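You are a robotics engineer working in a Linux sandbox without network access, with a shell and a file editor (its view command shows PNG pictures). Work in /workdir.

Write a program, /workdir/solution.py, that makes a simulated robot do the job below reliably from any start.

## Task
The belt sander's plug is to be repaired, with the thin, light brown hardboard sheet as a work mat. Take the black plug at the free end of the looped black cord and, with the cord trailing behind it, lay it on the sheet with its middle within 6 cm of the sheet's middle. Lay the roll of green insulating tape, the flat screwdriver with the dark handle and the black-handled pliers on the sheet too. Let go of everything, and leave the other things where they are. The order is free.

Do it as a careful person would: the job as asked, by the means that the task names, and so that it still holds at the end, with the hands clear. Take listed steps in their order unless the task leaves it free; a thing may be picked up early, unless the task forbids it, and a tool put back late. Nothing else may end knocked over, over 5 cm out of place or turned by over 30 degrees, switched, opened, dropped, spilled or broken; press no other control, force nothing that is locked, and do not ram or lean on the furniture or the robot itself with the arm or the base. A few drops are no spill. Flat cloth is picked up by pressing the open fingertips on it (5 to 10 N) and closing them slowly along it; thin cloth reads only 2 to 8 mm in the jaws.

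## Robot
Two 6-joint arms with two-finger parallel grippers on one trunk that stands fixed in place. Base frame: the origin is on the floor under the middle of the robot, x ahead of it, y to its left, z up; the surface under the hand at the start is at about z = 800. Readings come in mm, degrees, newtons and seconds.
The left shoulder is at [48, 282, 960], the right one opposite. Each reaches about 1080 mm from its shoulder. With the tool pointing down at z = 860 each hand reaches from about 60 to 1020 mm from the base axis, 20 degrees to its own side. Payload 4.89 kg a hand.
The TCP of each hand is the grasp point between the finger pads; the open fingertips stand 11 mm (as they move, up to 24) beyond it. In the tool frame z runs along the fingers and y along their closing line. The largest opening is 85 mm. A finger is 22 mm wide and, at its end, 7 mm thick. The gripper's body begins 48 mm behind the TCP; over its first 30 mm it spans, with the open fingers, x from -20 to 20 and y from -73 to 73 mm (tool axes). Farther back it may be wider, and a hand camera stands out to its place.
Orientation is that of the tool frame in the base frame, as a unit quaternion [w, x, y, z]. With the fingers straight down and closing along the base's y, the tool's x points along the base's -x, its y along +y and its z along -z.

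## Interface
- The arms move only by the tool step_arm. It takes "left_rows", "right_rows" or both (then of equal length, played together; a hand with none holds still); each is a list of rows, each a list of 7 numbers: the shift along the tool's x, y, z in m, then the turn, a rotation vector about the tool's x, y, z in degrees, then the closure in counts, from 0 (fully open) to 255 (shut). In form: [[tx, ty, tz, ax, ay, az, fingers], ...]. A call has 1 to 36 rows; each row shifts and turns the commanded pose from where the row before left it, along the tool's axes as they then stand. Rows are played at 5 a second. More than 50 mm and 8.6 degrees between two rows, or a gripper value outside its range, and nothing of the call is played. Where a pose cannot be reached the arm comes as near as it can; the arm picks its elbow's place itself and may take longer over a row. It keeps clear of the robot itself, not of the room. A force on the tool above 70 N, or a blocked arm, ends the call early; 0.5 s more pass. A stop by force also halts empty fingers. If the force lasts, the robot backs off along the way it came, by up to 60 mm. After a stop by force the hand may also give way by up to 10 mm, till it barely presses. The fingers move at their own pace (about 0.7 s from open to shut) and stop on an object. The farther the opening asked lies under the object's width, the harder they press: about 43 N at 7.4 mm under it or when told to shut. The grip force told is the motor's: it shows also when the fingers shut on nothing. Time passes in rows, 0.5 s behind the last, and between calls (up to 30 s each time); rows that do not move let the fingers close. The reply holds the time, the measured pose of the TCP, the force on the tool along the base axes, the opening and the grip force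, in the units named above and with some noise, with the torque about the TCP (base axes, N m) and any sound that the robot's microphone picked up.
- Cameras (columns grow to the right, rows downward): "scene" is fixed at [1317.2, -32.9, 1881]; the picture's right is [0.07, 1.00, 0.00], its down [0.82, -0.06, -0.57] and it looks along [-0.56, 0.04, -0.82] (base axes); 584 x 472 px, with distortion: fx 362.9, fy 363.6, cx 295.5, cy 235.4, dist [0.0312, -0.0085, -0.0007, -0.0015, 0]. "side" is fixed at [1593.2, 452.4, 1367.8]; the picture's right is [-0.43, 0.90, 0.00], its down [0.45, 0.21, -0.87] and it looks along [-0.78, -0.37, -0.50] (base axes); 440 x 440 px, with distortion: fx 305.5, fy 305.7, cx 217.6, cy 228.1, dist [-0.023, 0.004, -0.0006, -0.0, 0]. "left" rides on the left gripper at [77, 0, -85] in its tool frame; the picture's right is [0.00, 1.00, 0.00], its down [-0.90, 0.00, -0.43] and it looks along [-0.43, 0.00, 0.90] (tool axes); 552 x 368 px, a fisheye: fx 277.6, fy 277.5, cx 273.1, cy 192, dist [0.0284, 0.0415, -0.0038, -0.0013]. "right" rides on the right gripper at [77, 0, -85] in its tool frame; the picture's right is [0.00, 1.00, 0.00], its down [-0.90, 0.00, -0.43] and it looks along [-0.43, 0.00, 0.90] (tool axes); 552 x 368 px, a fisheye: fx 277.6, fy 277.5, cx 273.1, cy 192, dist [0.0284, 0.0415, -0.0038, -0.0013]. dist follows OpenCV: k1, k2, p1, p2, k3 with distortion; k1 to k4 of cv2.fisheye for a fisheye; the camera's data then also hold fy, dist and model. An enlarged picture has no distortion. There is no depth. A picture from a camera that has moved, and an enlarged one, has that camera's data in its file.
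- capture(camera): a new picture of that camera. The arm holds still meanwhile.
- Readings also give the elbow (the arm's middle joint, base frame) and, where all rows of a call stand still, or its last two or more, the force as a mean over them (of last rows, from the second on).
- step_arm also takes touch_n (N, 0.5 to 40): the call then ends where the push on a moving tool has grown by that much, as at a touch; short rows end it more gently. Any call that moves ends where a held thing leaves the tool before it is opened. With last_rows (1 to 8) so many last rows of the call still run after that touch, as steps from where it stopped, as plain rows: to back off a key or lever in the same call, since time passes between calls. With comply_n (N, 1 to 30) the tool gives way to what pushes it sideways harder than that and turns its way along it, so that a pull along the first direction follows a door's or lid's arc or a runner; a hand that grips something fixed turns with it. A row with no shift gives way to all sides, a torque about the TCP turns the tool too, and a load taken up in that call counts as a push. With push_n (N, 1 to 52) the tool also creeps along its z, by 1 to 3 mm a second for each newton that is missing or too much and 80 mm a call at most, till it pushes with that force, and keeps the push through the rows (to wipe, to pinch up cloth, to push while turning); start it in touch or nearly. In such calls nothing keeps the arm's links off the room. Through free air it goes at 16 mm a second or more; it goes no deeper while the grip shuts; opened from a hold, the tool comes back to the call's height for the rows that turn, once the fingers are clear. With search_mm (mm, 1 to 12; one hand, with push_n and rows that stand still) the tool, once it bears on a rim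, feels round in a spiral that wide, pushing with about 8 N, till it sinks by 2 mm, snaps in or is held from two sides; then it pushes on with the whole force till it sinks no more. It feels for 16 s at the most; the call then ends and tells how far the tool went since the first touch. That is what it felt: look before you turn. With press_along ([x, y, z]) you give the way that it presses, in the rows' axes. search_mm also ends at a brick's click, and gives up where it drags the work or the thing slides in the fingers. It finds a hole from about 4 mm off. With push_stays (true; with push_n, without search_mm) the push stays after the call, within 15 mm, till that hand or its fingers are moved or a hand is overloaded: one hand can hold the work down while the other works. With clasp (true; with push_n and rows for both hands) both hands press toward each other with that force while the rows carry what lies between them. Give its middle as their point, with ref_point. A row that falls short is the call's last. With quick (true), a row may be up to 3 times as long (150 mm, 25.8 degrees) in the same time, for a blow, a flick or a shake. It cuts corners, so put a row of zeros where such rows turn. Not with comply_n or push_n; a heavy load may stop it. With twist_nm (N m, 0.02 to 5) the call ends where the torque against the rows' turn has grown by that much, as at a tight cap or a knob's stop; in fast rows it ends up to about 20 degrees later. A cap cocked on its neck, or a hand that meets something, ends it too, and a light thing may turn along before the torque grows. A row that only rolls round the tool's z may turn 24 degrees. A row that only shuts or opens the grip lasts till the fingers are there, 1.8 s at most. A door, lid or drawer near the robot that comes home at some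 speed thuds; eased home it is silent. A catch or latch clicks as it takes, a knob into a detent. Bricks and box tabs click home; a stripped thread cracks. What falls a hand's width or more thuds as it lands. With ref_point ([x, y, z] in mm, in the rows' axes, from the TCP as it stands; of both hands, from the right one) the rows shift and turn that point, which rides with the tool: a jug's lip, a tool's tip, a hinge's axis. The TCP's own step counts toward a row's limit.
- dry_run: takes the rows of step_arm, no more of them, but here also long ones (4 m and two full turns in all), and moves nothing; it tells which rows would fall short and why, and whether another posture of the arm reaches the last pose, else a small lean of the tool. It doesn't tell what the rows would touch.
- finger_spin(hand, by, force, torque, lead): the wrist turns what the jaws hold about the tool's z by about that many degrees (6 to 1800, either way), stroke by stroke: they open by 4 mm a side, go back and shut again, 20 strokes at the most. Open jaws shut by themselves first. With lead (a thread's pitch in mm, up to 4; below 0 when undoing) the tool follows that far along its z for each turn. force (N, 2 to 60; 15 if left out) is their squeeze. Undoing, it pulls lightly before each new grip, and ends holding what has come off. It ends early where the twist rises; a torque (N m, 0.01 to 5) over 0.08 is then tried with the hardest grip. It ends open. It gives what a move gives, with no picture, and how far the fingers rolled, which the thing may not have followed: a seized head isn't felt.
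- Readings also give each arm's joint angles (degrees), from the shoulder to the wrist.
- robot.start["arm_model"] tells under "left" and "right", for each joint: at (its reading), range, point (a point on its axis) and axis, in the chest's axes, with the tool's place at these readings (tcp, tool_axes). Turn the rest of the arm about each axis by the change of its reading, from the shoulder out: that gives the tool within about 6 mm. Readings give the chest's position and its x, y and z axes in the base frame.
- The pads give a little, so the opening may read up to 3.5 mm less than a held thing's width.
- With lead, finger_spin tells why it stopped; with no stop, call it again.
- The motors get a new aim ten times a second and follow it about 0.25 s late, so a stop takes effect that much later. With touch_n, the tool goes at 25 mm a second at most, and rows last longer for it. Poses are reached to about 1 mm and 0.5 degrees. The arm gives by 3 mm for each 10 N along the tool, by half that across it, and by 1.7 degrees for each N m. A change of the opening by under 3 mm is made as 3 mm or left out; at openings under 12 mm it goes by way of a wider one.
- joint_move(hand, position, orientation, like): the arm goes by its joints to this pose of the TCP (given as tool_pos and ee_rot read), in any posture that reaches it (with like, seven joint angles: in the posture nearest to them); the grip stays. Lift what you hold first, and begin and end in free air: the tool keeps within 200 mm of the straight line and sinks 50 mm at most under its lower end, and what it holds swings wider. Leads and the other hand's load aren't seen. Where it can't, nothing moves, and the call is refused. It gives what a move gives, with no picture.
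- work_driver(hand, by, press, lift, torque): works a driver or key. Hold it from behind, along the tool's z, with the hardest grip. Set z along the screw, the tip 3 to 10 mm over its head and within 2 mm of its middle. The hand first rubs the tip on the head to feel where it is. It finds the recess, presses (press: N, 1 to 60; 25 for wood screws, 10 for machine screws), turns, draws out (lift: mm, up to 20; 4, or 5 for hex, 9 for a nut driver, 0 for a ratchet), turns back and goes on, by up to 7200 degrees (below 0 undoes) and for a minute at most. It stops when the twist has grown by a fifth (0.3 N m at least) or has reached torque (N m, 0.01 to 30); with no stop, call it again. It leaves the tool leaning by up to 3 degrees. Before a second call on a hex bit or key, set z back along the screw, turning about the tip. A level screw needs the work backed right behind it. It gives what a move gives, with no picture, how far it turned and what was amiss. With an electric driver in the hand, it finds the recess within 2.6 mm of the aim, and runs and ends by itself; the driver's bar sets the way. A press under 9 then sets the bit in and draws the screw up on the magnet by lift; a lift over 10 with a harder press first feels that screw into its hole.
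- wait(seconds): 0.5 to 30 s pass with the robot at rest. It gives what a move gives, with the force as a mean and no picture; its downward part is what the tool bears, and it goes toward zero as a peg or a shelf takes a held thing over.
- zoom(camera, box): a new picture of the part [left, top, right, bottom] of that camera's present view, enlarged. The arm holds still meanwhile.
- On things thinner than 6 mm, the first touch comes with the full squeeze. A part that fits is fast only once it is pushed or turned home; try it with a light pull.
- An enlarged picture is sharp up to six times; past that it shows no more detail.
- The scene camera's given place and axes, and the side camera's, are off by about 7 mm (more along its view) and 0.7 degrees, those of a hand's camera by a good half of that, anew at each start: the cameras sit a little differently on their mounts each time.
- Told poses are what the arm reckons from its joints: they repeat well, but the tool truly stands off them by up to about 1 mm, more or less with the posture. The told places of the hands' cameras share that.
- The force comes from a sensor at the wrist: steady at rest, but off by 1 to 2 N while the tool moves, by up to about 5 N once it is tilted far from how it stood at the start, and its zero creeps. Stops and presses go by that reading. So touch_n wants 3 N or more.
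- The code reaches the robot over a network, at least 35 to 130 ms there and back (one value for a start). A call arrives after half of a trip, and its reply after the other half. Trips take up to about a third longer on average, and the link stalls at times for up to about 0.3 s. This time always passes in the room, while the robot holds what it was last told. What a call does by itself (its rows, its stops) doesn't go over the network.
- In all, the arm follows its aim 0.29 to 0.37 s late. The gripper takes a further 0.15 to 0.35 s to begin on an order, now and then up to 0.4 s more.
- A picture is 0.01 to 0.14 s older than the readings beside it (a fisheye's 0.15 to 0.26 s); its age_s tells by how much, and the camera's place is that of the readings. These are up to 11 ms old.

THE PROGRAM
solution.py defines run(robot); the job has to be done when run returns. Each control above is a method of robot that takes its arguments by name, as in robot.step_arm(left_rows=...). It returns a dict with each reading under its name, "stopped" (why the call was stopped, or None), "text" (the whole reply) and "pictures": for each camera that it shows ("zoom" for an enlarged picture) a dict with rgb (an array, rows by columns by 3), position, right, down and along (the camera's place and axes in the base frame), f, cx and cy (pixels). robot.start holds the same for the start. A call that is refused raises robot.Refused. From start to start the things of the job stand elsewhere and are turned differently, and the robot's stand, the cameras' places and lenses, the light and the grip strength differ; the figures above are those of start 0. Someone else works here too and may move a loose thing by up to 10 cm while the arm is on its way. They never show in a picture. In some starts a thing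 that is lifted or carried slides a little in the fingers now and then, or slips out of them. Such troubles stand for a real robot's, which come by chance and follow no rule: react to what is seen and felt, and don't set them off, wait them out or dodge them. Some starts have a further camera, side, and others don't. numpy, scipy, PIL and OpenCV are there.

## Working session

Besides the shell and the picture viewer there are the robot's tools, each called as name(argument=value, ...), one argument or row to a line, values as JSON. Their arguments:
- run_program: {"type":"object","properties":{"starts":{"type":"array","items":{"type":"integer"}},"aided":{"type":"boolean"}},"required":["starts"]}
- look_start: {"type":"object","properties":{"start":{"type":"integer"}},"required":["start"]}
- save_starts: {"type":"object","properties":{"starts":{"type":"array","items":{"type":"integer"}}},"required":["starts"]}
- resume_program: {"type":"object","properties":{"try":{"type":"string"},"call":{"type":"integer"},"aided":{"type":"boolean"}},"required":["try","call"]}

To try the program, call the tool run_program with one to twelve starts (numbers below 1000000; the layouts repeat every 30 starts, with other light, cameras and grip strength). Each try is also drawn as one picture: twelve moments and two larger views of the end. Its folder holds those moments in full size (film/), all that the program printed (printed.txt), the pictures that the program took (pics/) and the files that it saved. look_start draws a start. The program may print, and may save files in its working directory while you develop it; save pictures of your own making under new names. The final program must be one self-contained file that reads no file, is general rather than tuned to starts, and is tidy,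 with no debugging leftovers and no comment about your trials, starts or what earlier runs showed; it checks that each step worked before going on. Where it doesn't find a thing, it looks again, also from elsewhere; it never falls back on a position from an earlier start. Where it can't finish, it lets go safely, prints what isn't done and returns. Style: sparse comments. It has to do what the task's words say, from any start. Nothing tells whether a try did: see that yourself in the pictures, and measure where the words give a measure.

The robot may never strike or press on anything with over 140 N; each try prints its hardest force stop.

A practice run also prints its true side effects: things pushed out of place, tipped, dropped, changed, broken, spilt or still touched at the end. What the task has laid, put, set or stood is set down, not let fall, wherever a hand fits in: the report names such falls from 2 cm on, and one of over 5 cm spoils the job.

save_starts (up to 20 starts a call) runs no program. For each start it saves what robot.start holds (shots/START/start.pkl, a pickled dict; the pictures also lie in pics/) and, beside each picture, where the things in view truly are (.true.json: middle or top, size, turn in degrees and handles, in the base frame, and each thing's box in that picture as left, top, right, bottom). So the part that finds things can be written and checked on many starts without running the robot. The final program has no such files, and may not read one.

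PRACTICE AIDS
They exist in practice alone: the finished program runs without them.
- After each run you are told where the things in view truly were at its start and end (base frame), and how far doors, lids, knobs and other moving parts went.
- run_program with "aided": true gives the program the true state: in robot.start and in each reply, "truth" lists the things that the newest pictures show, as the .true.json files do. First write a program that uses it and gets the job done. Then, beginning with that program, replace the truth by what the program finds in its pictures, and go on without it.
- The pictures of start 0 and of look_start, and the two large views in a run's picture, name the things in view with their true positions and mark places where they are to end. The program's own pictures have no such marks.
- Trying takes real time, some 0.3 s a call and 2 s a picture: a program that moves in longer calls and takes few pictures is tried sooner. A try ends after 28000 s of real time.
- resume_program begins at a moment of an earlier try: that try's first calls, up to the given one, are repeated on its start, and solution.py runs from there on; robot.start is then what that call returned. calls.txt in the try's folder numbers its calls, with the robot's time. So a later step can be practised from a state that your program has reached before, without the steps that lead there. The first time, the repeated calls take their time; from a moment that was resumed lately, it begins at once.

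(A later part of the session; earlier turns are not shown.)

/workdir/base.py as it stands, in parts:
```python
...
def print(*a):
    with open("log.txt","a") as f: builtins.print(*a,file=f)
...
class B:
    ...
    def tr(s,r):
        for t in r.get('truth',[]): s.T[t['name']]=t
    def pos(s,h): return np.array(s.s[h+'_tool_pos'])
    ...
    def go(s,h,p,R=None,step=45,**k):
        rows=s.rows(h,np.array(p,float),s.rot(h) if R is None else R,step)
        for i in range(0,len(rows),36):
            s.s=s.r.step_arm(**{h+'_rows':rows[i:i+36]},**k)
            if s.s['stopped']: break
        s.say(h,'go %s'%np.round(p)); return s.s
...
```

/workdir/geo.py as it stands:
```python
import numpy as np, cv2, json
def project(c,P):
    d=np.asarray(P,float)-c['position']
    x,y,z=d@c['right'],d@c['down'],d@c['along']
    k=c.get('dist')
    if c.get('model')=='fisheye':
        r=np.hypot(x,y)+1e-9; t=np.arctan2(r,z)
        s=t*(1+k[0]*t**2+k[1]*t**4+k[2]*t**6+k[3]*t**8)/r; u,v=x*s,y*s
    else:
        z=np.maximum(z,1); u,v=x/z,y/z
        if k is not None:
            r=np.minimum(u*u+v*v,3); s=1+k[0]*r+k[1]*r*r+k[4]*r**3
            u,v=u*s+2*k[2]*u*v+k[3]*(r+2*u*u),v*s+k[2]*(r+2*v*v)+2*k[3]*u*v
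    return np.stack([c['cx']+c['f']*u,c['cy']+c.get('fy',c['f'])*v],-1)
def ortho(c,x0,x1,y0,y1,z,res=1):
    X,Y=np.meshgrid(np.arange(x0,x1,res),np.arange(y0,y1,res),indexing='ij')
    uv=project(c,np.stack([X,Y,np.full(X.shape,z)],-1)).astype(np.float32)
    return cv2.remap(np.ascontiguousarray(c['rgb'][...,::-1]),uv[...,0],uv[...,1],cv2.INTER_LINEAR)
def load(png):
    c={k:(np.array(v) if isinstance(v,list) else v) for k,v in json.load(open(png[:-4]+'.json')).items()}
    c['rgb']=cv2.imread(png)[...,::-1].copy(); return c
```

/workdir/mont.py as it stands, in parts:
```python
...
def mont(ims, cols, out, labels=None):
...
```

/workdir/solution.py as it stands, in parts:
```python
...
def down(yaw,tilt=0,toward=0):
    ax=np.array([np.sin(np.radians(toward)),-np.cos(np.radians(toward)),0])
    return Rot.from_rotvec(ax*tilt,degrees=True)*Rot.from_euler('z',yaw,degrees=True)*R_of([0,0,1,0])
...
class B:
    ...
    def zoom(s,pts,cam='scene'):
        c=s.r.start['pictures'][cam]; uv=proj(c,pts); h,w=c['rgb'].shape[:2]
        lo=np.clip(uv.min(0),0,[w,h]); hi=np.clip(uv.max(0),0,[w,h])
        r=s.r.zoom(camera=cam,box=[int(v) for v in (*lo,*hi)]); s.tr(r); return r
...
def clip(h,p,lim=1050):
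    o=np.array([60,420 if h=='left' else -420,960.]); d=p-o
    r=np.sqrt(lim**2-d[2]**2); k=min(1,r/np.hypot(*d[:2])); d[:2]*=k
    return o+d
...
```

View /workdir/my/a.png

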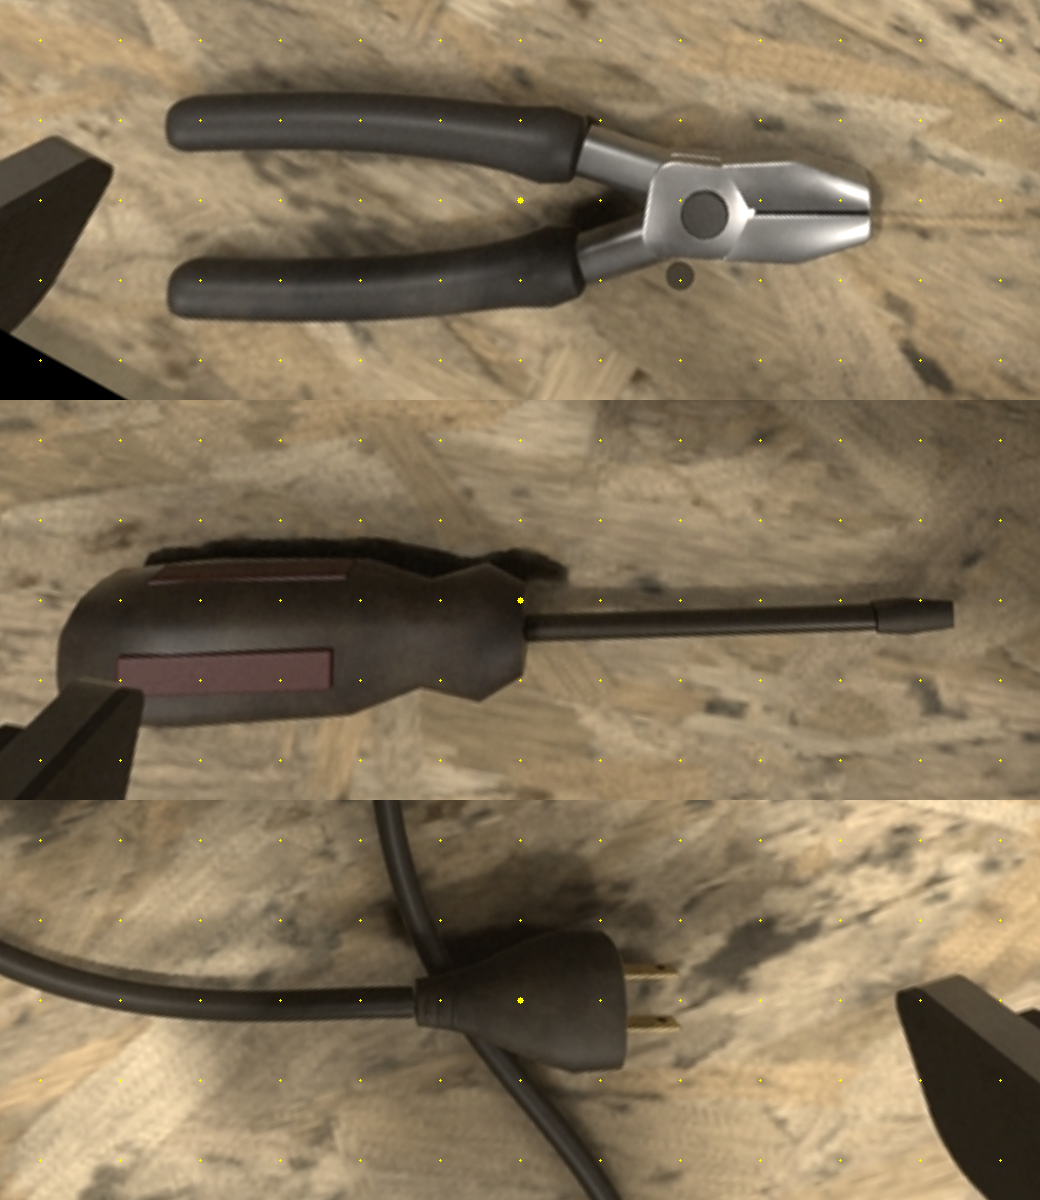

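View /workdir/my/b.png

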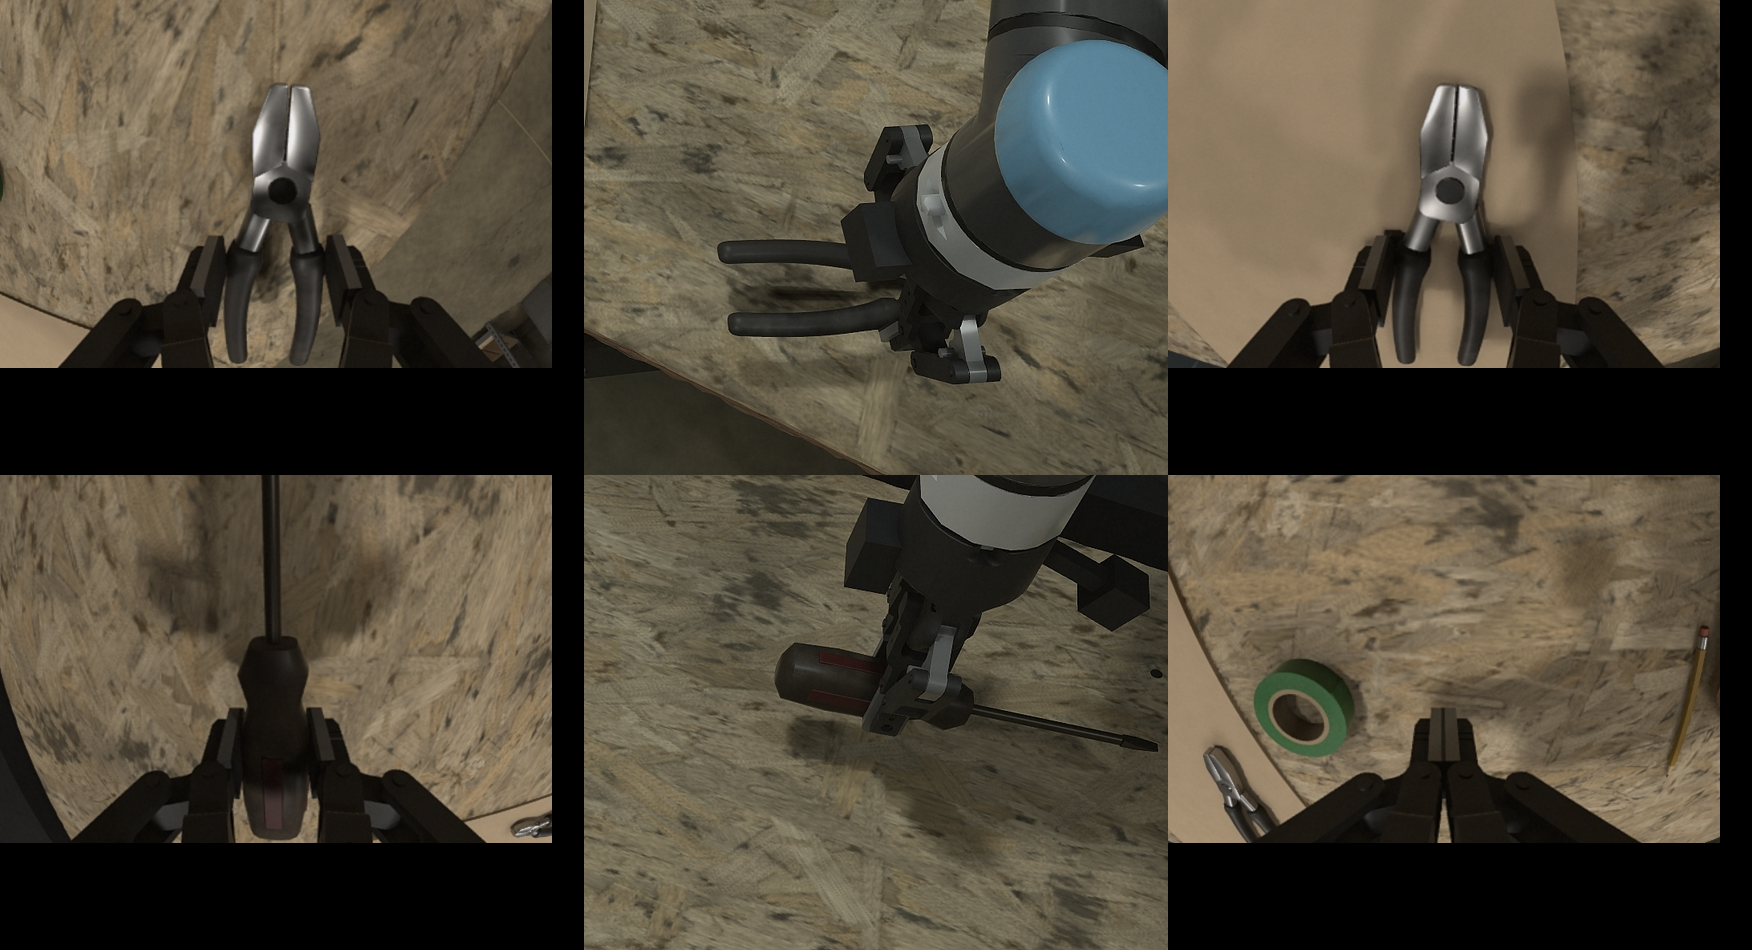

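```bash
cd /workdir; python3 - <<'E'
import pickle,glob
from geo import *; from mont import mont
ims=[];L=[]
fs=sorted(glob.glob('runs/006_start16/pics/0*.png'))
for f in fs:
    c=load(f); o=ortho(c,620,860,120,400,812,1.3)
    if (o.sum(2)>0).mean()>.3: ims.append(o); L.append(f[-13:])
mont(ims,5,'my/a.png',L)
E
```

```text
(no output)
```

View /workdir/my/a.png

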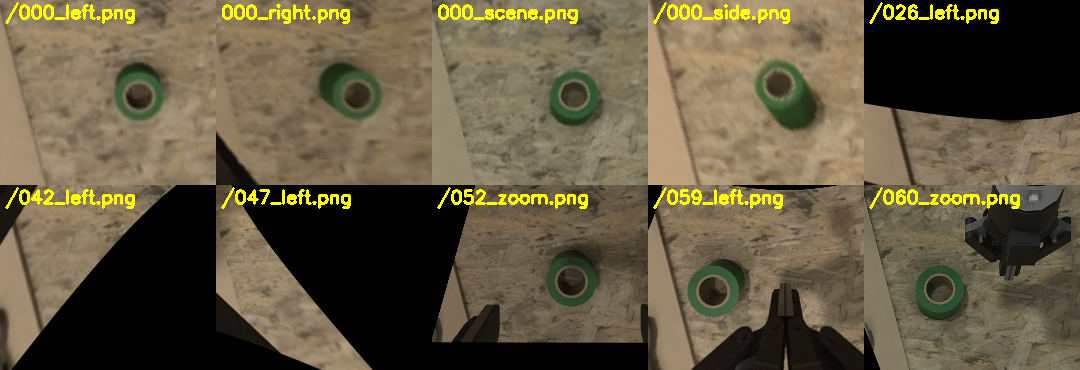

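```bash
cd /workdir; d=runs/006_start16; grep -n "t 7[0-9]\." $(find $d -name log.txt) | cut -c1-330; sed -n 36,46p $d/calls.txt; ls $d/film
```

```text
41:go [674.  -6. 930.] t 71.6 pos [674.2, -6.4, 929.7] F [-0.1, 0.2, 0.0] gap 54.9 0.0 None {}
43:go [694. 296. 929.] t 73.8 pos [694.6, 295.7, 929.4] F [0.1, 0.0, 0.5] gap 85.2 0.0 None {}
45:go [734. 296. 870.] t 75.0 pos [733.7, 296.2, 869.9] F [-0.1, 0.4, 0.6] gap 85.2 0.2 None {}
46:go [734. 296. 820.] t 77.8 pos [734.5, 295.6, 823.3] F [0.2, 0.4, 0.3] gap 85.2 0.1 stopped in row 2 (left hand): the force on the tool changed by as much as was asked; the commanded pose now lies on the row's line, as far along as the tool got {}
36 67.7 s step_arm
37 67.8 s capture
38 69.5 s step_arm
39 71.6 s step_arm
40 73.8 s step_arm
41 73.8 s zoom
42 75.0 s step_arm
43 77.8 s step_arm
44 80.2 s step_arm
45 81.8 s step_arm
46 81.8 s capture
00_0s.png
01_12s.png
02_17s.png
03_31s.png
04_36s.png
05_51s.png
06_57s.png
07_70s.png
08_75s.png
09_86s.png
10_91s.png
11_97s.png
```

```bash
cd /workdir; cat base.py > solution.py; cat >> solution.py <<'E'
def run(robot):
    b=B(robot); h='left'
    for z in (870,855,840,830,820):
        b.go(h,[734,296,z],touch_n=6); b.tr(robot.capture(camera=h)); builtins.print(z,b.pos(h),b.s['stopped'] and 'stop',b.T['insulating tape']['centre'])
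E
```

```text
(no output)
```

resume_program(
  try="runs/006_start16",
  call=42,
  aided=true,
)

```text
start 16: the program ran to its end; ended at 81 s after 10 calls; force stops 0; side effects: none; picture: runs/007_start16/film.png
truly, at the start (base frame, mm): belt sander plug middle [907.0, -457.0, 812.0], turned -18.0 degrees; hardboard panel middle [804.0, -6.0, 802.0], turned 14.0 degrees; insulating tape middle [734.0, 296.0, 809.0], turned -147.0 degrees; flat screwdriver middle [425.0, 313.0, 813.0], turned 101.0 degrees; pliers middle [966.0, 379.0, 808.0], turned 119.0 degrees; short mitred rail middle [584.0, 519.0, 819.0], turned -172.0 degrees; short mitred rail middle [580.0, 523.0, 806.0], turned -172.0 degrees
truly, at the end (base frame, mm): belt sander plug middle [907.0, -457.0, 812.0], turned -18.0 degrees; hardboard panel middle [804.0, -6.0, 802.0], turned 14.0 degrees; insulating tape middle [745.0, 208.0, 809.0], turned -147.0 degrees; flat screwdriver middle [629.0, -8.0, 817.0], turned -180.0 degrees; pliers middle [875.0, 111.0, 812.0], turned 177.0 degrees; pencil middle [761.0, 491.0, 804.0], turned 103.0 degrees; short mitred rail middle [584.0, 519.0, 819.0], turned -172.0 degrees; short mitred rail middle [580.0, 523.0, 806.0], turned -172.0 degrees; knotty offcut middle [310.0, -500.0, 806.0], turned 90.0 degrees; brad nailer middle [586.0, -821.0, 826.0], turned 0.0 degrees; nailer trigger middle [573.0, -787.0, 829.0], slid to -0.0 (shut 0.0, open 7.0); marker cap middle [691.0, -608.0, 809.0], turned -103.0 degrees; marker pen middle [699.0, -675.0, 808.0], turned -102.0 degrees; safety tip middle [710.0, -732.0, 823.0], slid to -0.0 (shut 0.0, open 5.0); plain offcut middle [310.0, -850.0, 807.0], turned 90.0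 degrees; nailer magazine middle [663.0, -834.0, 827.0], slid to 0.0 (shut 0.0, open 140.0)
truly, parts that move: nailer trigger slides from 0 (shut) to 7 (open) mm: -0 at the start, -0 to -0 on the way, -0 at the end; safety tip slides from 0 (shut) to 5 (open) mm: -0 at the start, -0 to -0 on the way, -0 at the end; nailer magazine slides from 0 (shut) to 140 (open) mm: 0 at the start, 0 to 0 on the way, 0 at the end; front paper clamp turns from 0 (shut) to 70 (open) degrees: -0 at the start, -0 to -0 on the way, -0 at the end
870 [733.7 296.4 869.5] None [744.0, 211.0, 809.0]
855 [734.3 295.9 855.9] None [744.0, 211.0, 809.0]
840 [734.6 295.6 839. ] None [744.0, 211.0, 809.0]
830 [733.  296.1 831.1] None [744.0, 211.0, 809.0]
820 [734.5 295.4 819.5] None [745.0, 208.0, 809.0]
```

```bash
cd /workdir; mkdir -p src; cat > src/a_head.py <<'E'
"""Lay the sander's plug, the tape, the screwdriver and the pliers on the hardboard sheet.

Lengths are in mm and angles in degrees, in the base frame. A spot is (x, y, heading) on the bench.
A pose is (x, y, z, yaw, lean_x, lean_y) of the TCP; the lean tips the fingers from straight down.
"""
from dataclasses import dataclass
from itertools import combinations, product

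import cv2
import numpy as np
from scipy import ndimage
from scipy.optimize import least_squares
from scipy.spatial.transform import Rotation

NOMINAL_BENCH = 800.0
WORK_AREA = np.array([[180.0, -900.0], [1180.0, 900.0]])
OPEN = 85.0
FINGER_WIDTH, FINGER_THICKNESS = 22.0, 7.0


class Setback(Exception):
    """A step did not work; the job may go on with a new look."""


def unit(angle):
    return np.stack([np.cos(np.radians(angle)), np.sin(np.radians(angle))], -1)


def bearing(vector):
    return np.degrees(np.arctan2(vector[..., 1], vector[..., 0]))


def wrap(angle, period=360):
    return (angle + period / 2) % period - period / 2


def length(vector):
    return np.linalg.norm(vector, axis=-1)


def turned(points, angle):
    points = np.asarray(points, float)
    return points[..., :1] * unit(angle) + points[..., 1:] * unit(angle + 90)


def to_bench(spot, points):
    return spot[..., :2] + turned(points, spot[..., 2])


def from_bench(spot, points):
    return turned(points - spot[:2], -spot[2])


def rotation(pose):
    none = np.zeros_like(pose[..., 3])
    lean = Rotation.from_rotvec(np.stack([pose[..., 5], -pose[..., 4], none], -1), degrees=True)
    yaw = Rotation.from_rotvec(np.stack([none, none, pose[..., 3]], -1), degrees=True)
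    return lean * yaw * Rotation.from_quat([0, 1, 0, 0])


def tip_depth(gap):
    """How far the fingertips stand beyond the TCP; they swing on an arc."""
    return np.sqrt(57.0 ** 2 - (gap / 2 - 5) ** 2) - 32.5


E
cat > src/b_arm.py <<'E'
class Arm:
    def __init__(self, robot, side):
        self.robot, self.side, self.reading = robot, side, robot.start
        self.opening = self.gap
        model = robot.start["arm_model"][side]
        point, across = np.array(model["point"]), np.array(model["axis"][1])
        self.base = point[0] + robot.start["chest position"]
        self.span = length(np.cross(point[[3, 4]] - point[[1, 3]], across)).sum()
        self.offset = (point[5] - point[0]) @ across
        self.wrist_length = length(point[6] - point[5])
        self.hand_length = length(model["tcp"] - point[6])
        self.outward = np.sign(self.base[1])

    def read(self, name):
        return np.array(self.reading[f"{self.side}_{name}"], float)

    @property
    def gap(self):
        return float(self.read("finger_gap"))

    @property
    def pose(self):
        measured = Rotation.from_quat(np.roll(self.read("ee_rot"), -1))
        along = measured.apply([0, 0, 1])
        lean = unit(bearing(along)) * np.degrees(np.arctan2(length(along[:2]), -along[2]))
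        pose = np.r_[self.read("tool_pos"), 0, lean]
        yaw = -(rotation(pose).inv() * measured).as_rotvec(degrees=True)[2]
        pan = self.joints(pose)[0]
        pose[3] = pan + wrap(yaw - pan)
        return pose

    def joints(self, pose):
        """Shoulder pan, and the joints' places from the hand back to the forearm's end."""
        along = rotation(pose).apply([0, 0, 1])
        hand = pose[..., :3] - self.hand_length * along
        out = (hand - self.base)[..., :2]
        pan = bearing(out) - np.degrees(np.arcsin(np.clip(self.offset / length(out), -1, 1)))
        across = np.insert(unit(pan + 90), 2, 0, axis=-1)
        link = np.cross(along, across)
        wrist = hand - self.wrist_length * link / length(link)[..., None]
        return pan, hand, wrist, wrist - self.offset * across

    def reaches(self, pose):
        pan, _, _, forearm = self.joints(pose)
        stretch = length(forearm - self.base)
        return (stretch < self.span - 8) & (stretch > 150) & (abs(pose[..., 3] - pan) < 160)

    def leaned(self, pose):
        """The pose, leaned outward just enough for the arm to get there."""
        out = unit(bearing(pose[:2] - self.base[:2]))
        options = pose + np.arange(66)[:, None] * np.r_[0, 0, 0, 0, out]
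        fits = self.reaches(options)
        if not fits.any():
            raise Setback("out of the arm's reach")
        return options[fits.argmax()]

    def play(self, steps, **options):
        closure = float(np.clip(255 * (1 - self.opening / OPEN), 0, 255))
        rows = [[*map(float, step), closure] for step in steps]
        for first in range(0, len(rows), 36):
            try:
                self.reading = self.robot.step_arm(**{f"{self.side}_rows": rows[first:first + 36]}, **options)
            except self.robot.Refused as refusal:
                raise Setback(f"a move was refused: {refusal}") from refusal
            if self.reading["stopped"]:
                return self.reading["stopped"]
        return None

    def steps(self, poses, stride):
        path = [self.pose]
        for pose in poses:
            change = pose - path[-1]
            count = int(max(length(change[:3]) / stride, length(change[3:]) / 8)) + 1
            path.extend(np.linspace(path[-1], pose, count + 1)[1:])
        path = np.array(path)
        back = rotation(path[:-1]).inv()
        shifts = back.apply(np.diff(path[:, :3], axis=0)) / 1000
        return np.c_[shifts, (back * rotation(path[1:])).as_rotvec(degrees=True)]

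    def move(self, *poses, stride=45):
        stopped = self.play(np.r_[self.steps(poses, stride), np.zeros((2, 6))])
        if stopped or length(self.pose[:3] - poses[-1][:3]) > 8:
            raise Setback(f"the {self.side} hand did not arrive: {stopped or 'it fell short'}")

    def feel(self, pose, force, stride=5):
        """Move slowly toward the pose; true if something ended the move early."""
        return bool(self.play(self.steps([pose], stride), touch_n=force))

    def grip(self, opening):
        self.opening = opening
        self.play(np.zeros((2, 6)))

    def rise(self, height):
        pose = self.pose
        if pose[2] < height - 2:
            self.move(self.leaned(np.r_[pose[:2], height, pose[3:]]), stride=25)

    def park(self, height):
        pose = np.array([400, 520 * self.outward, height + 180, 0, 0, 0])
        if length(self.pose - pose) > 10:
            self.rise(height)
            self.opening = OPEN
            self.move(pose)

    def finger_boxes(self):
        inner, tip = self.gap / 2, tip_depth(self.gap)
        boxes = [((-38, 38), (-45, 45), (-60, -48))]
        for sign in (1, -1):
            boxes.append(((-13, 13), sign * np.array([inner - 2, inner + 11]), (tip - 40, tip + 2)))
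            boxes.append(((-16, 16), sign * np.array([inner - 2, inner + 18]), (tip - 50, tip - 18)))
            boxes.append(((-20, 20), sign * np.array([inner - 4, inner + 42]), (-60, tip - 40)))
        pose = self.pose
        return [pose[:3] + rotation(pose).apply(list(product(*box))) for box in boxes]

    def link_points(self):
        pose = self.pose
        palm = pose[:3] + rotation(pose).apply([0, 0, -45])
        chain = [palm, *self.joints(pose)[1:], self.read("elbow"), self.base]
        return np.concatenate([np.linspace(a, b, 8) for a, b in zip(chain, chain[1:])])


E
cat > src/c_cam.py <<'E'
class Picture:
    """A picture with its camera's place, corrected by how that camera sits on its mount."""

    def __init__(self, camera, data, mount, arms):
        self.camera, self.data = camera, data
        axes = np.array([data["right"], data["down"], data["along"]], float).T
        self.position = np.array(data["position"]) + axes @ mount[:3]
        self.axes = axes @ Rotation.from_rotvec(mount[3:], degrees=True).as_matrix()
        self.clear = np.ones(data["rgb"].shape[:2], np.uint8)
        for arm in arms:
            if arm.side == camera:
                for box in arm.finger_boxes():
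                    cv2.fillConvexPoly(self.clear, cv2.convexHull(self.pixels(box).astype(np.int32)), 0)
            elif camera not in ("left", "right"):
                for point in arm.link_points():
                    radius = 80 * data["f"] / max((point - self.position) @ self.axes[:, 2], 100)
                    cv2.circle(self.clear, self.pixels(point).astype(int).tolist(), int(radius), 0, -1)

    def pixels(self, points):
        x, y, z = np.moveaxis((points - self.position) @ self.axes, -1, 0)
        data, k = self.data, self.data.get("dist", np.zeros(5))
        if data.get("model") == "fisheye":
            radius = np.hypot(x, y) + 1e-9
            angle = np.arctan2(radius, z)
            scale = angle * np.polyval([*k[::-1], 1], angle ** 2) / radius
            u, v = x * scale, y * scale
        else:
            x, y = x / np.maximum(z, 50), y / np.maximum(z, 50)
            square = np.minimum(x * x + y * y, 3)
            scale = np.polyval([k[4], k[1], k[0], 1], square)
            u = x * scale + 2 * k[2] * x * y + k[3] * (square + 2 * x * x)
            v = y * scale + 2 * k[3] * x * y + k[2] * (square + 2 * y * y)
        return np.stack([data["cx"] + data["f"] * u, data["cy"] + data.get("fy", data["f"]) * v], -1)

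    def sample(self, places, height):
        """Colours at a grid of places on a level plane, and which of them are in view."""
        at = self.pixels(np.insert(places, 2, height, axis=-1)).astype(np.float32)
        rgb = cv2.remap(self.data["rgb"].astype(np.float32), at, None, cv2.INTER_LINEAR,
                        borderMode=cv2.BORDER_REPLICATE)
        return rgb, cv2.remap(self.clear, at, None, cv2.INTER_NEAREST) > 0


def grid(area, pitch):
    spans = [np.arange(low, high, pitch) for low, high in np.transpose(area)]
    return np.stack(np.meshgrid(*spans, indexing="ij"), -1).astype(float)


def around(place, radius):
    return np.array([place[:2] - radius, place[:2] + radius])


def blur(image, sigma):
    return cv2.GaussianBlur(image.astype(np.float32), (0, 0), sigma)


def grain_matches(first, second, pitch=1.5, half=16, slack=30):
    """Where two pictures put the same patches of the bench's grain."""
    places = grid(WORK_AREA, pitch)
    grains, shared = [], True
    for picture in (first, second):
        rgb, seen = picture.sample(places, NOMINAL_BENCH)
        light = np.log(rgb.mean(-1) + 30)
        grains.append(np.clip(blur(light, 0.8) - blur(light, 5), -0.15, 0.15) * seen)
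        shared = shared & seen & (light > np.percentile(light[seen], 80) - 0.8)
    reach = half + slack
    shared = ndimage.minimum_filter(shared, 2 * half + 1)[reach:-reach:20, reach:-reach:20]
    pairs = []
    for row, column in np.argwhere(shared) * 20 + reach:
        patch, window = (grain[row - size:row + size + 1, column - size:column + size + 1]
                         for grain, size in zip(grains, (half, reach)))
        fit = cv2.matchTemplate(window, patch, cv2.TM_CCOEFF_NORMED)
        if fit.max() > 0.6:
            peak = np.array(ndimage.center_of_mass(np.maximum(fit - 0.8 * fit.max(), 0)))
            pairs.append([places[row, column], places[row, column] + (peak - slack) * pitch])
    return np.reshape(pairs, (-1, 2, 2))


def fit_mounts(pictures):
    """The cameras' mounting errors and the bench's height that make the pictures agree."""
    cameras = sorted({picture.camera for picture in pictures})
    links = [(a, b, grain_matches(a, b)) for a, b in combinations(pictures, 2)
             if length(a.position - b.position) > 10]
    if sum(len(pairs) for _, _, pairs in links) < 30:
        raise Setback("the pictures share too little of the bench")
    spread = np.r_[np.tile([5, 5, 5, 0.5, 0.5, 0.5], len(cameras)), 30]

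    def landing(picture, places, guess):
        mount = guess[6 * cameras.index(picture.camera):][:6]
        rays = np.insert(places, 2, NOMINAL_BENCH, axis=-1) - picture.position
        rays = rays @ Rotation.from_rotvec(picture.axes @ mount[3:], degrees=True).as_matrix().T
        origin = picture.position + picture.axes @ mount[:3]
        return origin[:2] + rays[:, :2] * (NOMINAL_BENCH + guess[-1] - origin[2]) / rays[:, 2:]

    def misfit(guess):
        gaps = [landing(a, pairs[:, 0], guess) - landing(b, pairs[:, 1], guess) for a, b, pairs in links]
        return np.r_[np.concatenate(gaps).ravel(), guess / spread]

    guess = np.zeros(len(spread))
    for loss in ("soft_l1", "cauchy"):
        guess = least_squares(misfit, guess, loss=loss, x_scale=spread).x
    return dict(zip(cameras, guess[:-1].reshape(-1, 6))), NOMINAL_BENCH + guess[-1]


E
cat src/a_head.py src/b_arm.py src/c_cam.py > solution.py; cat >> solution.py <<'E'
import pickle
def run(robot):
    arms={s:Arm(robot,s) for s in ('left','right')}; D=[]; T={t['name']:t for t in robot.start['truth']}
    def keep(tag,cam,r,key):
        T.update({t['name']:t for t in r['truth']})
        D.append(dict(tag=tag,cam=cam,data=r['pictures'][key],T=dict(T),keys=list(r),read={s:{k:v for k,v in a.reading.items() if k not in('pictures','truth')} for s,a in arms.items()}))
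    def shot(tag,cam): keep(tag,cam,robot.capture(camera=cam),cam)
    for a in arms.values():
        for yaw,lean,d in ((0,(0,0),250),(80,(10,20),140),(-80,(10,-20),140)):
            p=np.array([560,260*a.outward,800,yaw,*lean],float); p[:3]-=d*rotation(p).apply([0,0,1])
            if a.side=='left': arms['right'].park(920)
            a.move(p); shot('cal',a.side)
        a.park(920)
    P=Picture('scene',robot.start['pictures']['scene'],np.zeros(6),[])
    for x in (180,680):
        for y in (-900,-300,300):
            uv=P.pixels(np.array(list(product((x-20,x+520),(y-20,y+620),(800,)))))
            lo=np.clip(uv.min(0),0,[584,472]); hi=np.clip(uv.max(0),0,[584,472])
            if (hi-lo).min()>20: keep(('tile',x,y),'scene',robot.zoom(camera='scene',box=[int(v) for v in (*lo,*hi)]),'zoom')
    for n,off,op in (('belt sander plug',16,46),('pliers',10,70),('flat screwdriver',-48,55),('insulating tape',0,85)):
        t=T[n]; c=np.array(t['centre']); h=t['yaw']+(90 if 'plug' in n else 0)
        a=arms['left' if c[1]>0 else 'right']
        for o in arms.values():
            if o is not a: o.park(920)
        a.rise(930); a.opening=85
        g=c[:2]+off*unit(h); yaw=wrap(h,180)
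        a.move(a.leaned(np.r_[g,950,yaw,0,0])); shot(('high',n),a.side)
        a.opening=op; a.move(a.leaned(np.r_[g,872,yaw,0,0])); shot(('low',n),a.side)
    pickle.dump(D,open('data.pkl','wb'))
E
```

```text
(no output)
```

run_program(
  starts=[1,11,35],
  aided=true,
)

```text
start 1: the program crashed; ended at 34 s after 22 calls; force stops 0; side effects: none; picture: runs/008_start1/film.png
truly, at the start (base frame, mm): belt sander plug middle [957.0, -457.0, 812.0], turned -18.0 degrees; hardboard panel middle [943.0, 25.0, 802.0], turned 99.0 degrees; insulating tape middle [688.0, 198.0, 809.0], turned -82.0 degrees; flat screwdriver middle [453.0, -31.0, 813.0], turned 50.0 degrees; pliers middle [994.0, 459.0, 808.0], turned 7.0 degrees; knotty offcut middle [360.0, -500.0, 806.0], turned 90.0 degrees; short mitred rail middle [634.0, 519.0, 819.0], turned -172.0 degrees; short mitred rail middle [630.0, 523.0, 806.0], turned -172.0 degrees; plain offcut middle [360.0, -850.0, 807.0], turned 90.0 degrees; brad nailer middle [636.0, -821.0, 826.0], turned 0.0 degrees; pencil middle [811.0, 491.0, 804.0], turned 103.0 degrees
truly, at the end (base frame, mm): belt sander plug middle [957.0, -457.0, 812.0], turned -18.0 degrees; hardboard panel middle [943.0, 25.0, 802.0], turned 99.0 degrees; insulating tape middle [688.0, 198.0, 809.0], turned -82.0 degrees; flat screwdriver middle [453.0, -31.0, 813.0], turned 50.0 degrees; pliers middle [994.0, 459.0, 808.0], turned 7.0 degrees; belt sander cord middle [840.0, -531.0, 808.0]; black dust bag middle [1034.0, -642.0, 819.0]; marker cap middle [741.0, -608.0, 809.0], turned -103.0 degrees; marker pen middle [749.0, -675.0, 808.0], turned -102.0 degrees; claw hammer middle [326.0, 613.0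, 813.0], turned 90.0 degrees; short mitred rail middle [634.0, 519.0, 819.0], turned -172.0 degrees; short mitred rail middle [630.0, 523.0, 806.0], turned -172.0 degrees; safety tip middle [760.0, -732.0, 823.0], slid to -0.0 (shut 0.0, open 5.0); front paper clamp middle [719.0, 660.0, 819.0], turned to -0.0 degrees (shut 0.0, open 70.0)
truly, parts that move: front paper clamp turns from 0 (shut) to 70 (open) degrees: -0 at the start, -0 to -0 on the way, -0 at the end; safety tip slides from 0 (shut) to 5 (open) mm: -0 at the start, -0 to -0 on the way, -0 at the end
Traceback (most recent call last):
  File "solution.py", line 316, in run
    a.move(a.leaned(np.r_[g,950,yaw,0,0])); shot(('high',n),a.side)
    ~~~~~~^^^^^^^^^^^^^^^^^^^^^^^^^^^^^^^^
  File "solution.py", line 148, in move
    raise Setback(f"the {self.side} hand did not arrive: {stopped or 'it fell short'}")
<run_path>.Setback: the right hand did not arrive: it fell short

start 11: the program crashed; ended at 37 s after 22 calls; force stops 0; side effects: none; picture: runs/008_start11/film.png
truly, at the start (base frame, mm): belt sander plug middle [957.0, -407.0, 812.0], turned -18.0 degrees; hardboard panel middle [762.0, 97.0, 802.0], turned -82.0 degrees; insulating tape middle [723.0, 450.0, 809.0], turned 79.0 degrees; flat screwdriver middle [468.0, -134.0, 813.0], turned -103.0 degrees; pliers middle [1025.0, 618.0, 808.0], turned 179.0 degrees; short mitred rail middle [634.0, 569.0, 819.0], turned -172.0 degrees; short mitred rail middle [630.0, 573.0, 806.0], turned -172.0 degrees; pencil middle [811.0, 541.0, 804.0], turned 103.0 degrees; front paper clamp middle [719.0, 710.0, 819.0], turned to -0.0 degrees (shut 0.0, open 70.0)
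truly, at the end (base frame, mm): belt sander plug middle [957.0, -407.0, 812.0], turned -18.0 degrees; hardboard panel middle [762.0, 97.0, 802.0], turned -82.0 degrees; insulating tape middle [723.0, 450.0, 809.0], turned 79.0 degrees; flat screwdriver middle [468.0, -134.0, 813.0], turned -103.0 degrees; pliers middle [1025.0, 618.0, 808.0], turned 179.0 degrees; belt sander cord middle [840.0, -481.0, 808.0]; black dust bag middle [1034.0, -592.0, 819.0]; marker cap middle [741.0, -558.0, 809.0], turned -103.0 degrees; marker pen middle [749.0, -625.0, 808.0], turned -102.0 degrees; short mitred rail middle [634.0, 569.0, 819.0], turned -172.0 degrees; safety tip middle [760.0, -682.0, 823.0], slid to -0.0 (shut 0.0, open 5.0); claw hammer middle [326.0, 663.0, 813.0], turned 90.0 degrees; short mitred rail middle [630.0, 573.0, 806.0], turned -172.0 degrees
truly, parts that move: front paper clamp turns from 0 (shut) to 70 (open) degrees: -0 at the start, -0 to -0 on the way, -0 at the end; safety tip slides from 0 (shut) to 5 (open) mm: -0 at the start, -0 to -0 on the way, -0 at the end; nailer trigger slides from 0 (shut) to 7 (open) mm: -0 at the start, -0 to -0 on the way, -0 at the end
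Traceback (most recent call last):
  File "solution.py", line 316, in run
    a.move(a.leaned(np.r_[g,950,yaw,0,0])); shot(('high',n),a.side)
    ~~~~~~^^^^^^^^^^^^^^^^^^^^^^^^^^^^^^^^
  File "solution.py", line 148, in move
    raise Setback(f"the {self.side} hand did not arrive: {stopped or 'it fell short'}")
<run_path>.Setback: the right hand did not arrive: it fell short

start 35: the program crashed; ended at 36 s after 22 calls; force stops 0; side effects: none; picture: runs/008_start35/film.png
truly, at the start (base frame, mm): belt sander plug middle [957.0, -407.0, 812.0], turned -18.0 degrees; hardboard panel middle [861.0, 48.0, 802.0], turned 96.0 degrees; insulating tape middle [618.0, 323.0, 809.0], turned 114.0 degrees; flat screwdriver middle [317.0, 110.0, 813.0], turned -114.0 degrees; pliers middle [822.0, 404.0, 808.0], turned 167.0 degrees; short mitred rail middle [634.0, 569.0, 819.0], turned -172.0 degrees; short mitred rail middle [630.0, 573.0, 806.0], turned -172.0 degrees; belt sander cord middle [840.0, -481.0, 808.0]
truly, at the end (base frame, mm): belt sander plug middle [957.0, -407.0, 812.0], turned -18.0 degrees; hardboard panel middle [861.0, 48.0, 802.0], turned 96.0 degrees; insulating tape middle [618.0, 323.0, 809.0], turned 114.0 degrees; flat screwdriver middle [317.0, 110.0, 813.0], turned -114.0 degrees; pliers middle [822.0, 404.0, 808.0], turned 167.0 degrees; belt sander cord middle [840.0, -481.0, 808.0]; black dust bag middle [1034.0, -592.0, 819.0]; marker cap middle [741.0, -558.0, 809.0], turned -103.0 degrees; marker pen middle [749.0, -625.0, 808.0], turned -102.0 degrees; short mitred rail middle [634.0, 569.0, 819.0], turned -172.0 degrees; safety tip middle [760.0, -682.0, 823.0], slid to -0.0 (shut 0.0,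 open 5.0); claw hammer middle [326.0, 663.0, 813.0], turned 90.0 degrees; short mitred rail middle [630.0, 573.0, 806.0], turned -172.0 degrees
truly, parts that move: nailer trigger slides from 0 (shut) to 7 (open) mm: -0 at the start, -0 to -0 on the way, -0 at the end; safety tip slides from 0 (shut) to 5 (open) mm: -0 at the start, -0 to -0 on the way, -0 at the end
Traceback (most recent call last):
  File "solution.py", line 316, in run
    a.move(a.leaned(np.r_[g,950,yaw,0,0])); shot(('high',n),a.side)
    ~~~~~~^^^^^^^^^^^^^^^^^^^^^^^^^^^^^^^^
  File "solution.py", line 148, in move
    raise Setback(f"the {self.side} hand did not arrive: {stopped or 'it fell short'}")
<run_path>.Setback: the right hand did not arrive: it fell short
```

```bash
cd /workdir; cp solution.py collect.py; cat src/a_head.py src/b_arm.py src/c_cam.py > solution.py; cat >> solution.py <<'E'
def run(robot):
    print(robot.start['text'][-900:])
E
cat > t.py <<'E'
import pickle,types
exec(open('solution.py').read())
r=types.SimpleNamespace(start=pickle.load(open('shots/1/start.pkl','rb')))
for s in ('left','right'):
    a=Arm(r,s); print(a.base,a.span,a.offset,a.wrist_length,a.hand_length,a.pose.round(1),a.joints(a.pose))
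p=np.array([962,-442,950,72,0,0.]); print(a.leaned(p), length(a.joints(a.leaned(p))[3]-a.base))
E
python3 t.py
```

```text
[ 60.1 419.8 959.9] 817.1094812169264 -133.97258000000002 141.38040882668292 142.00003521126325 [ 589.8  301.2 1115.1   -0.     0.     0. ] (np.float64(1.6684724024745368), array([ 589.8       ,  301.2       , 1257.10003521]), array([ 448.47953181,  297.08353671, 1257.10003521]), array([ 444.5787565 ,  430.99931675, 1257.10003521]))
[  60.1 -420.2  959.9] 817.0501836475115 133.98727999999997 141.4391742057341 142.00088027896166 [ 4.0500e+02 -6.0100e+02  1.1117e+03 -5.0000e-01 -2.0000e-01  0.0000e+00] (np.float64(-47.7235630298558), array([ 405.56799216, -601.00227197, 1253.69974429]), array([ 310.42103583, -496.35070447, 1254.08200196]), array([ 211.28280086, -586.48505734, 1254.08200196]))
[ 962. -442.  950.   72.    0.    0.] 762.2530435772976
```

resume_program(
  try="runs/008_start1",
  call=22,
)

```text
start 1: the program ran to its end; ended at 34 s after 0 calls; force stops 0; side effects: none; picture: runs/009_start1/film.png
truly, at the start (base frame, mm): belt sander plug middle [957.0, -457.0, 812.0], turned -18.0 degrees; hardboard panel middle [943.0, 25.0, 802.0], turned 99.0 degrees; insulating tape middle [688.0, 198.0, 809.0], turned -82.0 degrees; flat screwdriver middle [453.0, -31.0, 813.0], turned 50.0 degrees; pliers middle [994.0, 459.0, 808.0], turned 7.0 degrees; knotty offcut middle [360.0, -500.0, 806.0], turned 90.0 degrees; short mitred rail middle [634.0, 519.0, 819.0], turned -172.0 degrees; short mitred rail middle [630.0, 523.0, 806.0], turned -172.0 degrees; plain offcut middle [360.0, -850.0, 807.0], turned 90.0 degrees; brad nailer middle [636.0, -821.0, 826.0], turned 0.0 degrees; pencil middle [811.0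, 491.0, 804.0], turned 103.0 degrees
truly, at the end (base frame, mm): belt sander plug middle [957.0, -457.0, 812.0], turned -18.0 degrees; hardboard panel middle [943.0, 25.0, 802.0], turned 99.0 degrees; insulating tape middle [688.0, 198.0, 809.0], turned -82.0 degrees; flat screwdriver middle [453.0, -31.0, 813.0], turned 50.0 degrees; pliers middle [994.0, 459.0, 808.0], turned 7.0 degrees; belt sander cord middle [840.0, -531.0, 808.0]; black dust bag middle [1034.0, -642.0, 819.0]; marker cap middle [741.0, -608.0, 809.0], turned -103.0 degrees; marker pen middle [749.0, -675.0, 808.0], turned -102.0 degrees; claw hammer middle [326.0, 613.0, 813.0], turned 90.0 degrees; short mitred rail middle [634.0, 519.0, 819.0], turned -172.0 degrees; short mitred rail middle [630.0, 523.0, 806.0], turned -172.0 degrees; safety tip middle [760.0, -732.0, 823.0], slid to -0.0 (shut 0.0, open 5.0); front paper clamp middle [719.0, 660.0, 819.0], turned to -0.0 degrees (shut 0.0, open 70.0)
truly, parts that move: front paper clamp turns from 0 (shut) to 70 (open) degrees: -0 at the start, -0 to -0 on the way, -0 at the end; safety tip slides from 0 (shut) to 5 (open) mm: -0 at the start, -0 to -0 on the way, -0 at the end
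ft_tool_pos: [400.9, 520.5, 1100.3]
left_ee_rot: [0.0, 0.002, 1.0, -0.001]
left_force: [-0.5, -0.4, 0.3]
left_moment: [0.06, -0.06, -0.01]
left_finger_gap: 85.2
left_grip_force: 0.0
left_joint angles: [-38.6, -22.5, 0.0, 114.0, 91.5, 90.0, -38.8]
left_elbow: [-63.0, 313.1, 1352.9]
right_tool_pos: [953.3, -442.1, 949.6]
right_ee_rot: [0.0, -0.581, 0.814, -0.002]
right_force: [-0.1, 0.6, 0.3]
right_moment: [-0.07, -0.02, 0.0]
right_finger_gap: 85.2
right_grip_force: 0.0
right_joint angles: [-10.0, 71.8, 0.0, 3.6, 75.6, 90.2, -81.1]
right_elbow: [459.0, -482.9, 1092.9]
right hand out of reach, approached as far as the arm can: row 14 (row 14: joint 3 at its end (1 is at the shoulder); short by 9.0 mm and 1.0 degrees)
right joints allow a turn about the tool's z of: [250.0, -90.0]
chest position: [0.2, -0.1, 959.9]
chest axes: [[1.0, 0.0001, 0.0], [-0.0001, 1.0, -0.0001], [0.0, 0.0001, 1.0]]
```

```bash
cd /workdir; python3 - <<'E'
s=open('src/b_arm.py').read()
s=s.replace('''        point, across = np.array(model["point"]), np.array(model["axis"][1])
''','''        point, axis = np.array(model["point"]), np.array(model["axis"])
''').replace("point[[1, 3]], across))","point[[1, 3]], axis[1]))").replace("point[0]) @ across","point[0]) @ axis[1]")
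s=s.replace('length(point[6] - point[5])','abs((point[6] - point[5]) @ axis[5])').replace('length(model["tcp"] - point[6])','abs((model["tcp"] - point[5]) @ axis[6])')
open('src/b_arm.py','w').write(s)
c=open('collect.py').read(); open('src/collect_tail.py','w').write(c[c.index('import pickle'):])
E
cat src/a_head.py src/b_arm.py src/c_cam.py src/collect_tail.py > solution.py; python3 t.py | cut -c1-200
```

```text
[ 60.1 419.8 959.9] 817.1094812169264 -133.97258000000002 99.94385000000004 241.99944000000002 [ 589.8  301.2 1115.1   -0.     0.     0. ] (np.float64(1.6684724024745368), array([ 589.8    ,  301.2   
[  60.1 -420.2  959.9] 817.0501836475115 133.98727999999997 100.04464 241.97979999999998 [ 4.0500e+02 -6.0100e+02  1.1117e+03 -5.0000e-01 -2.0000e-01  0.0000e+00] (np.float64(-47.677473392412224), arr
[ 9.62000000e+02 -4.42000000e+02  9.50000000e+02  7.20000000e+01
  3.99883202e+00 -9.66565451e-02] 807.1548984426863
```

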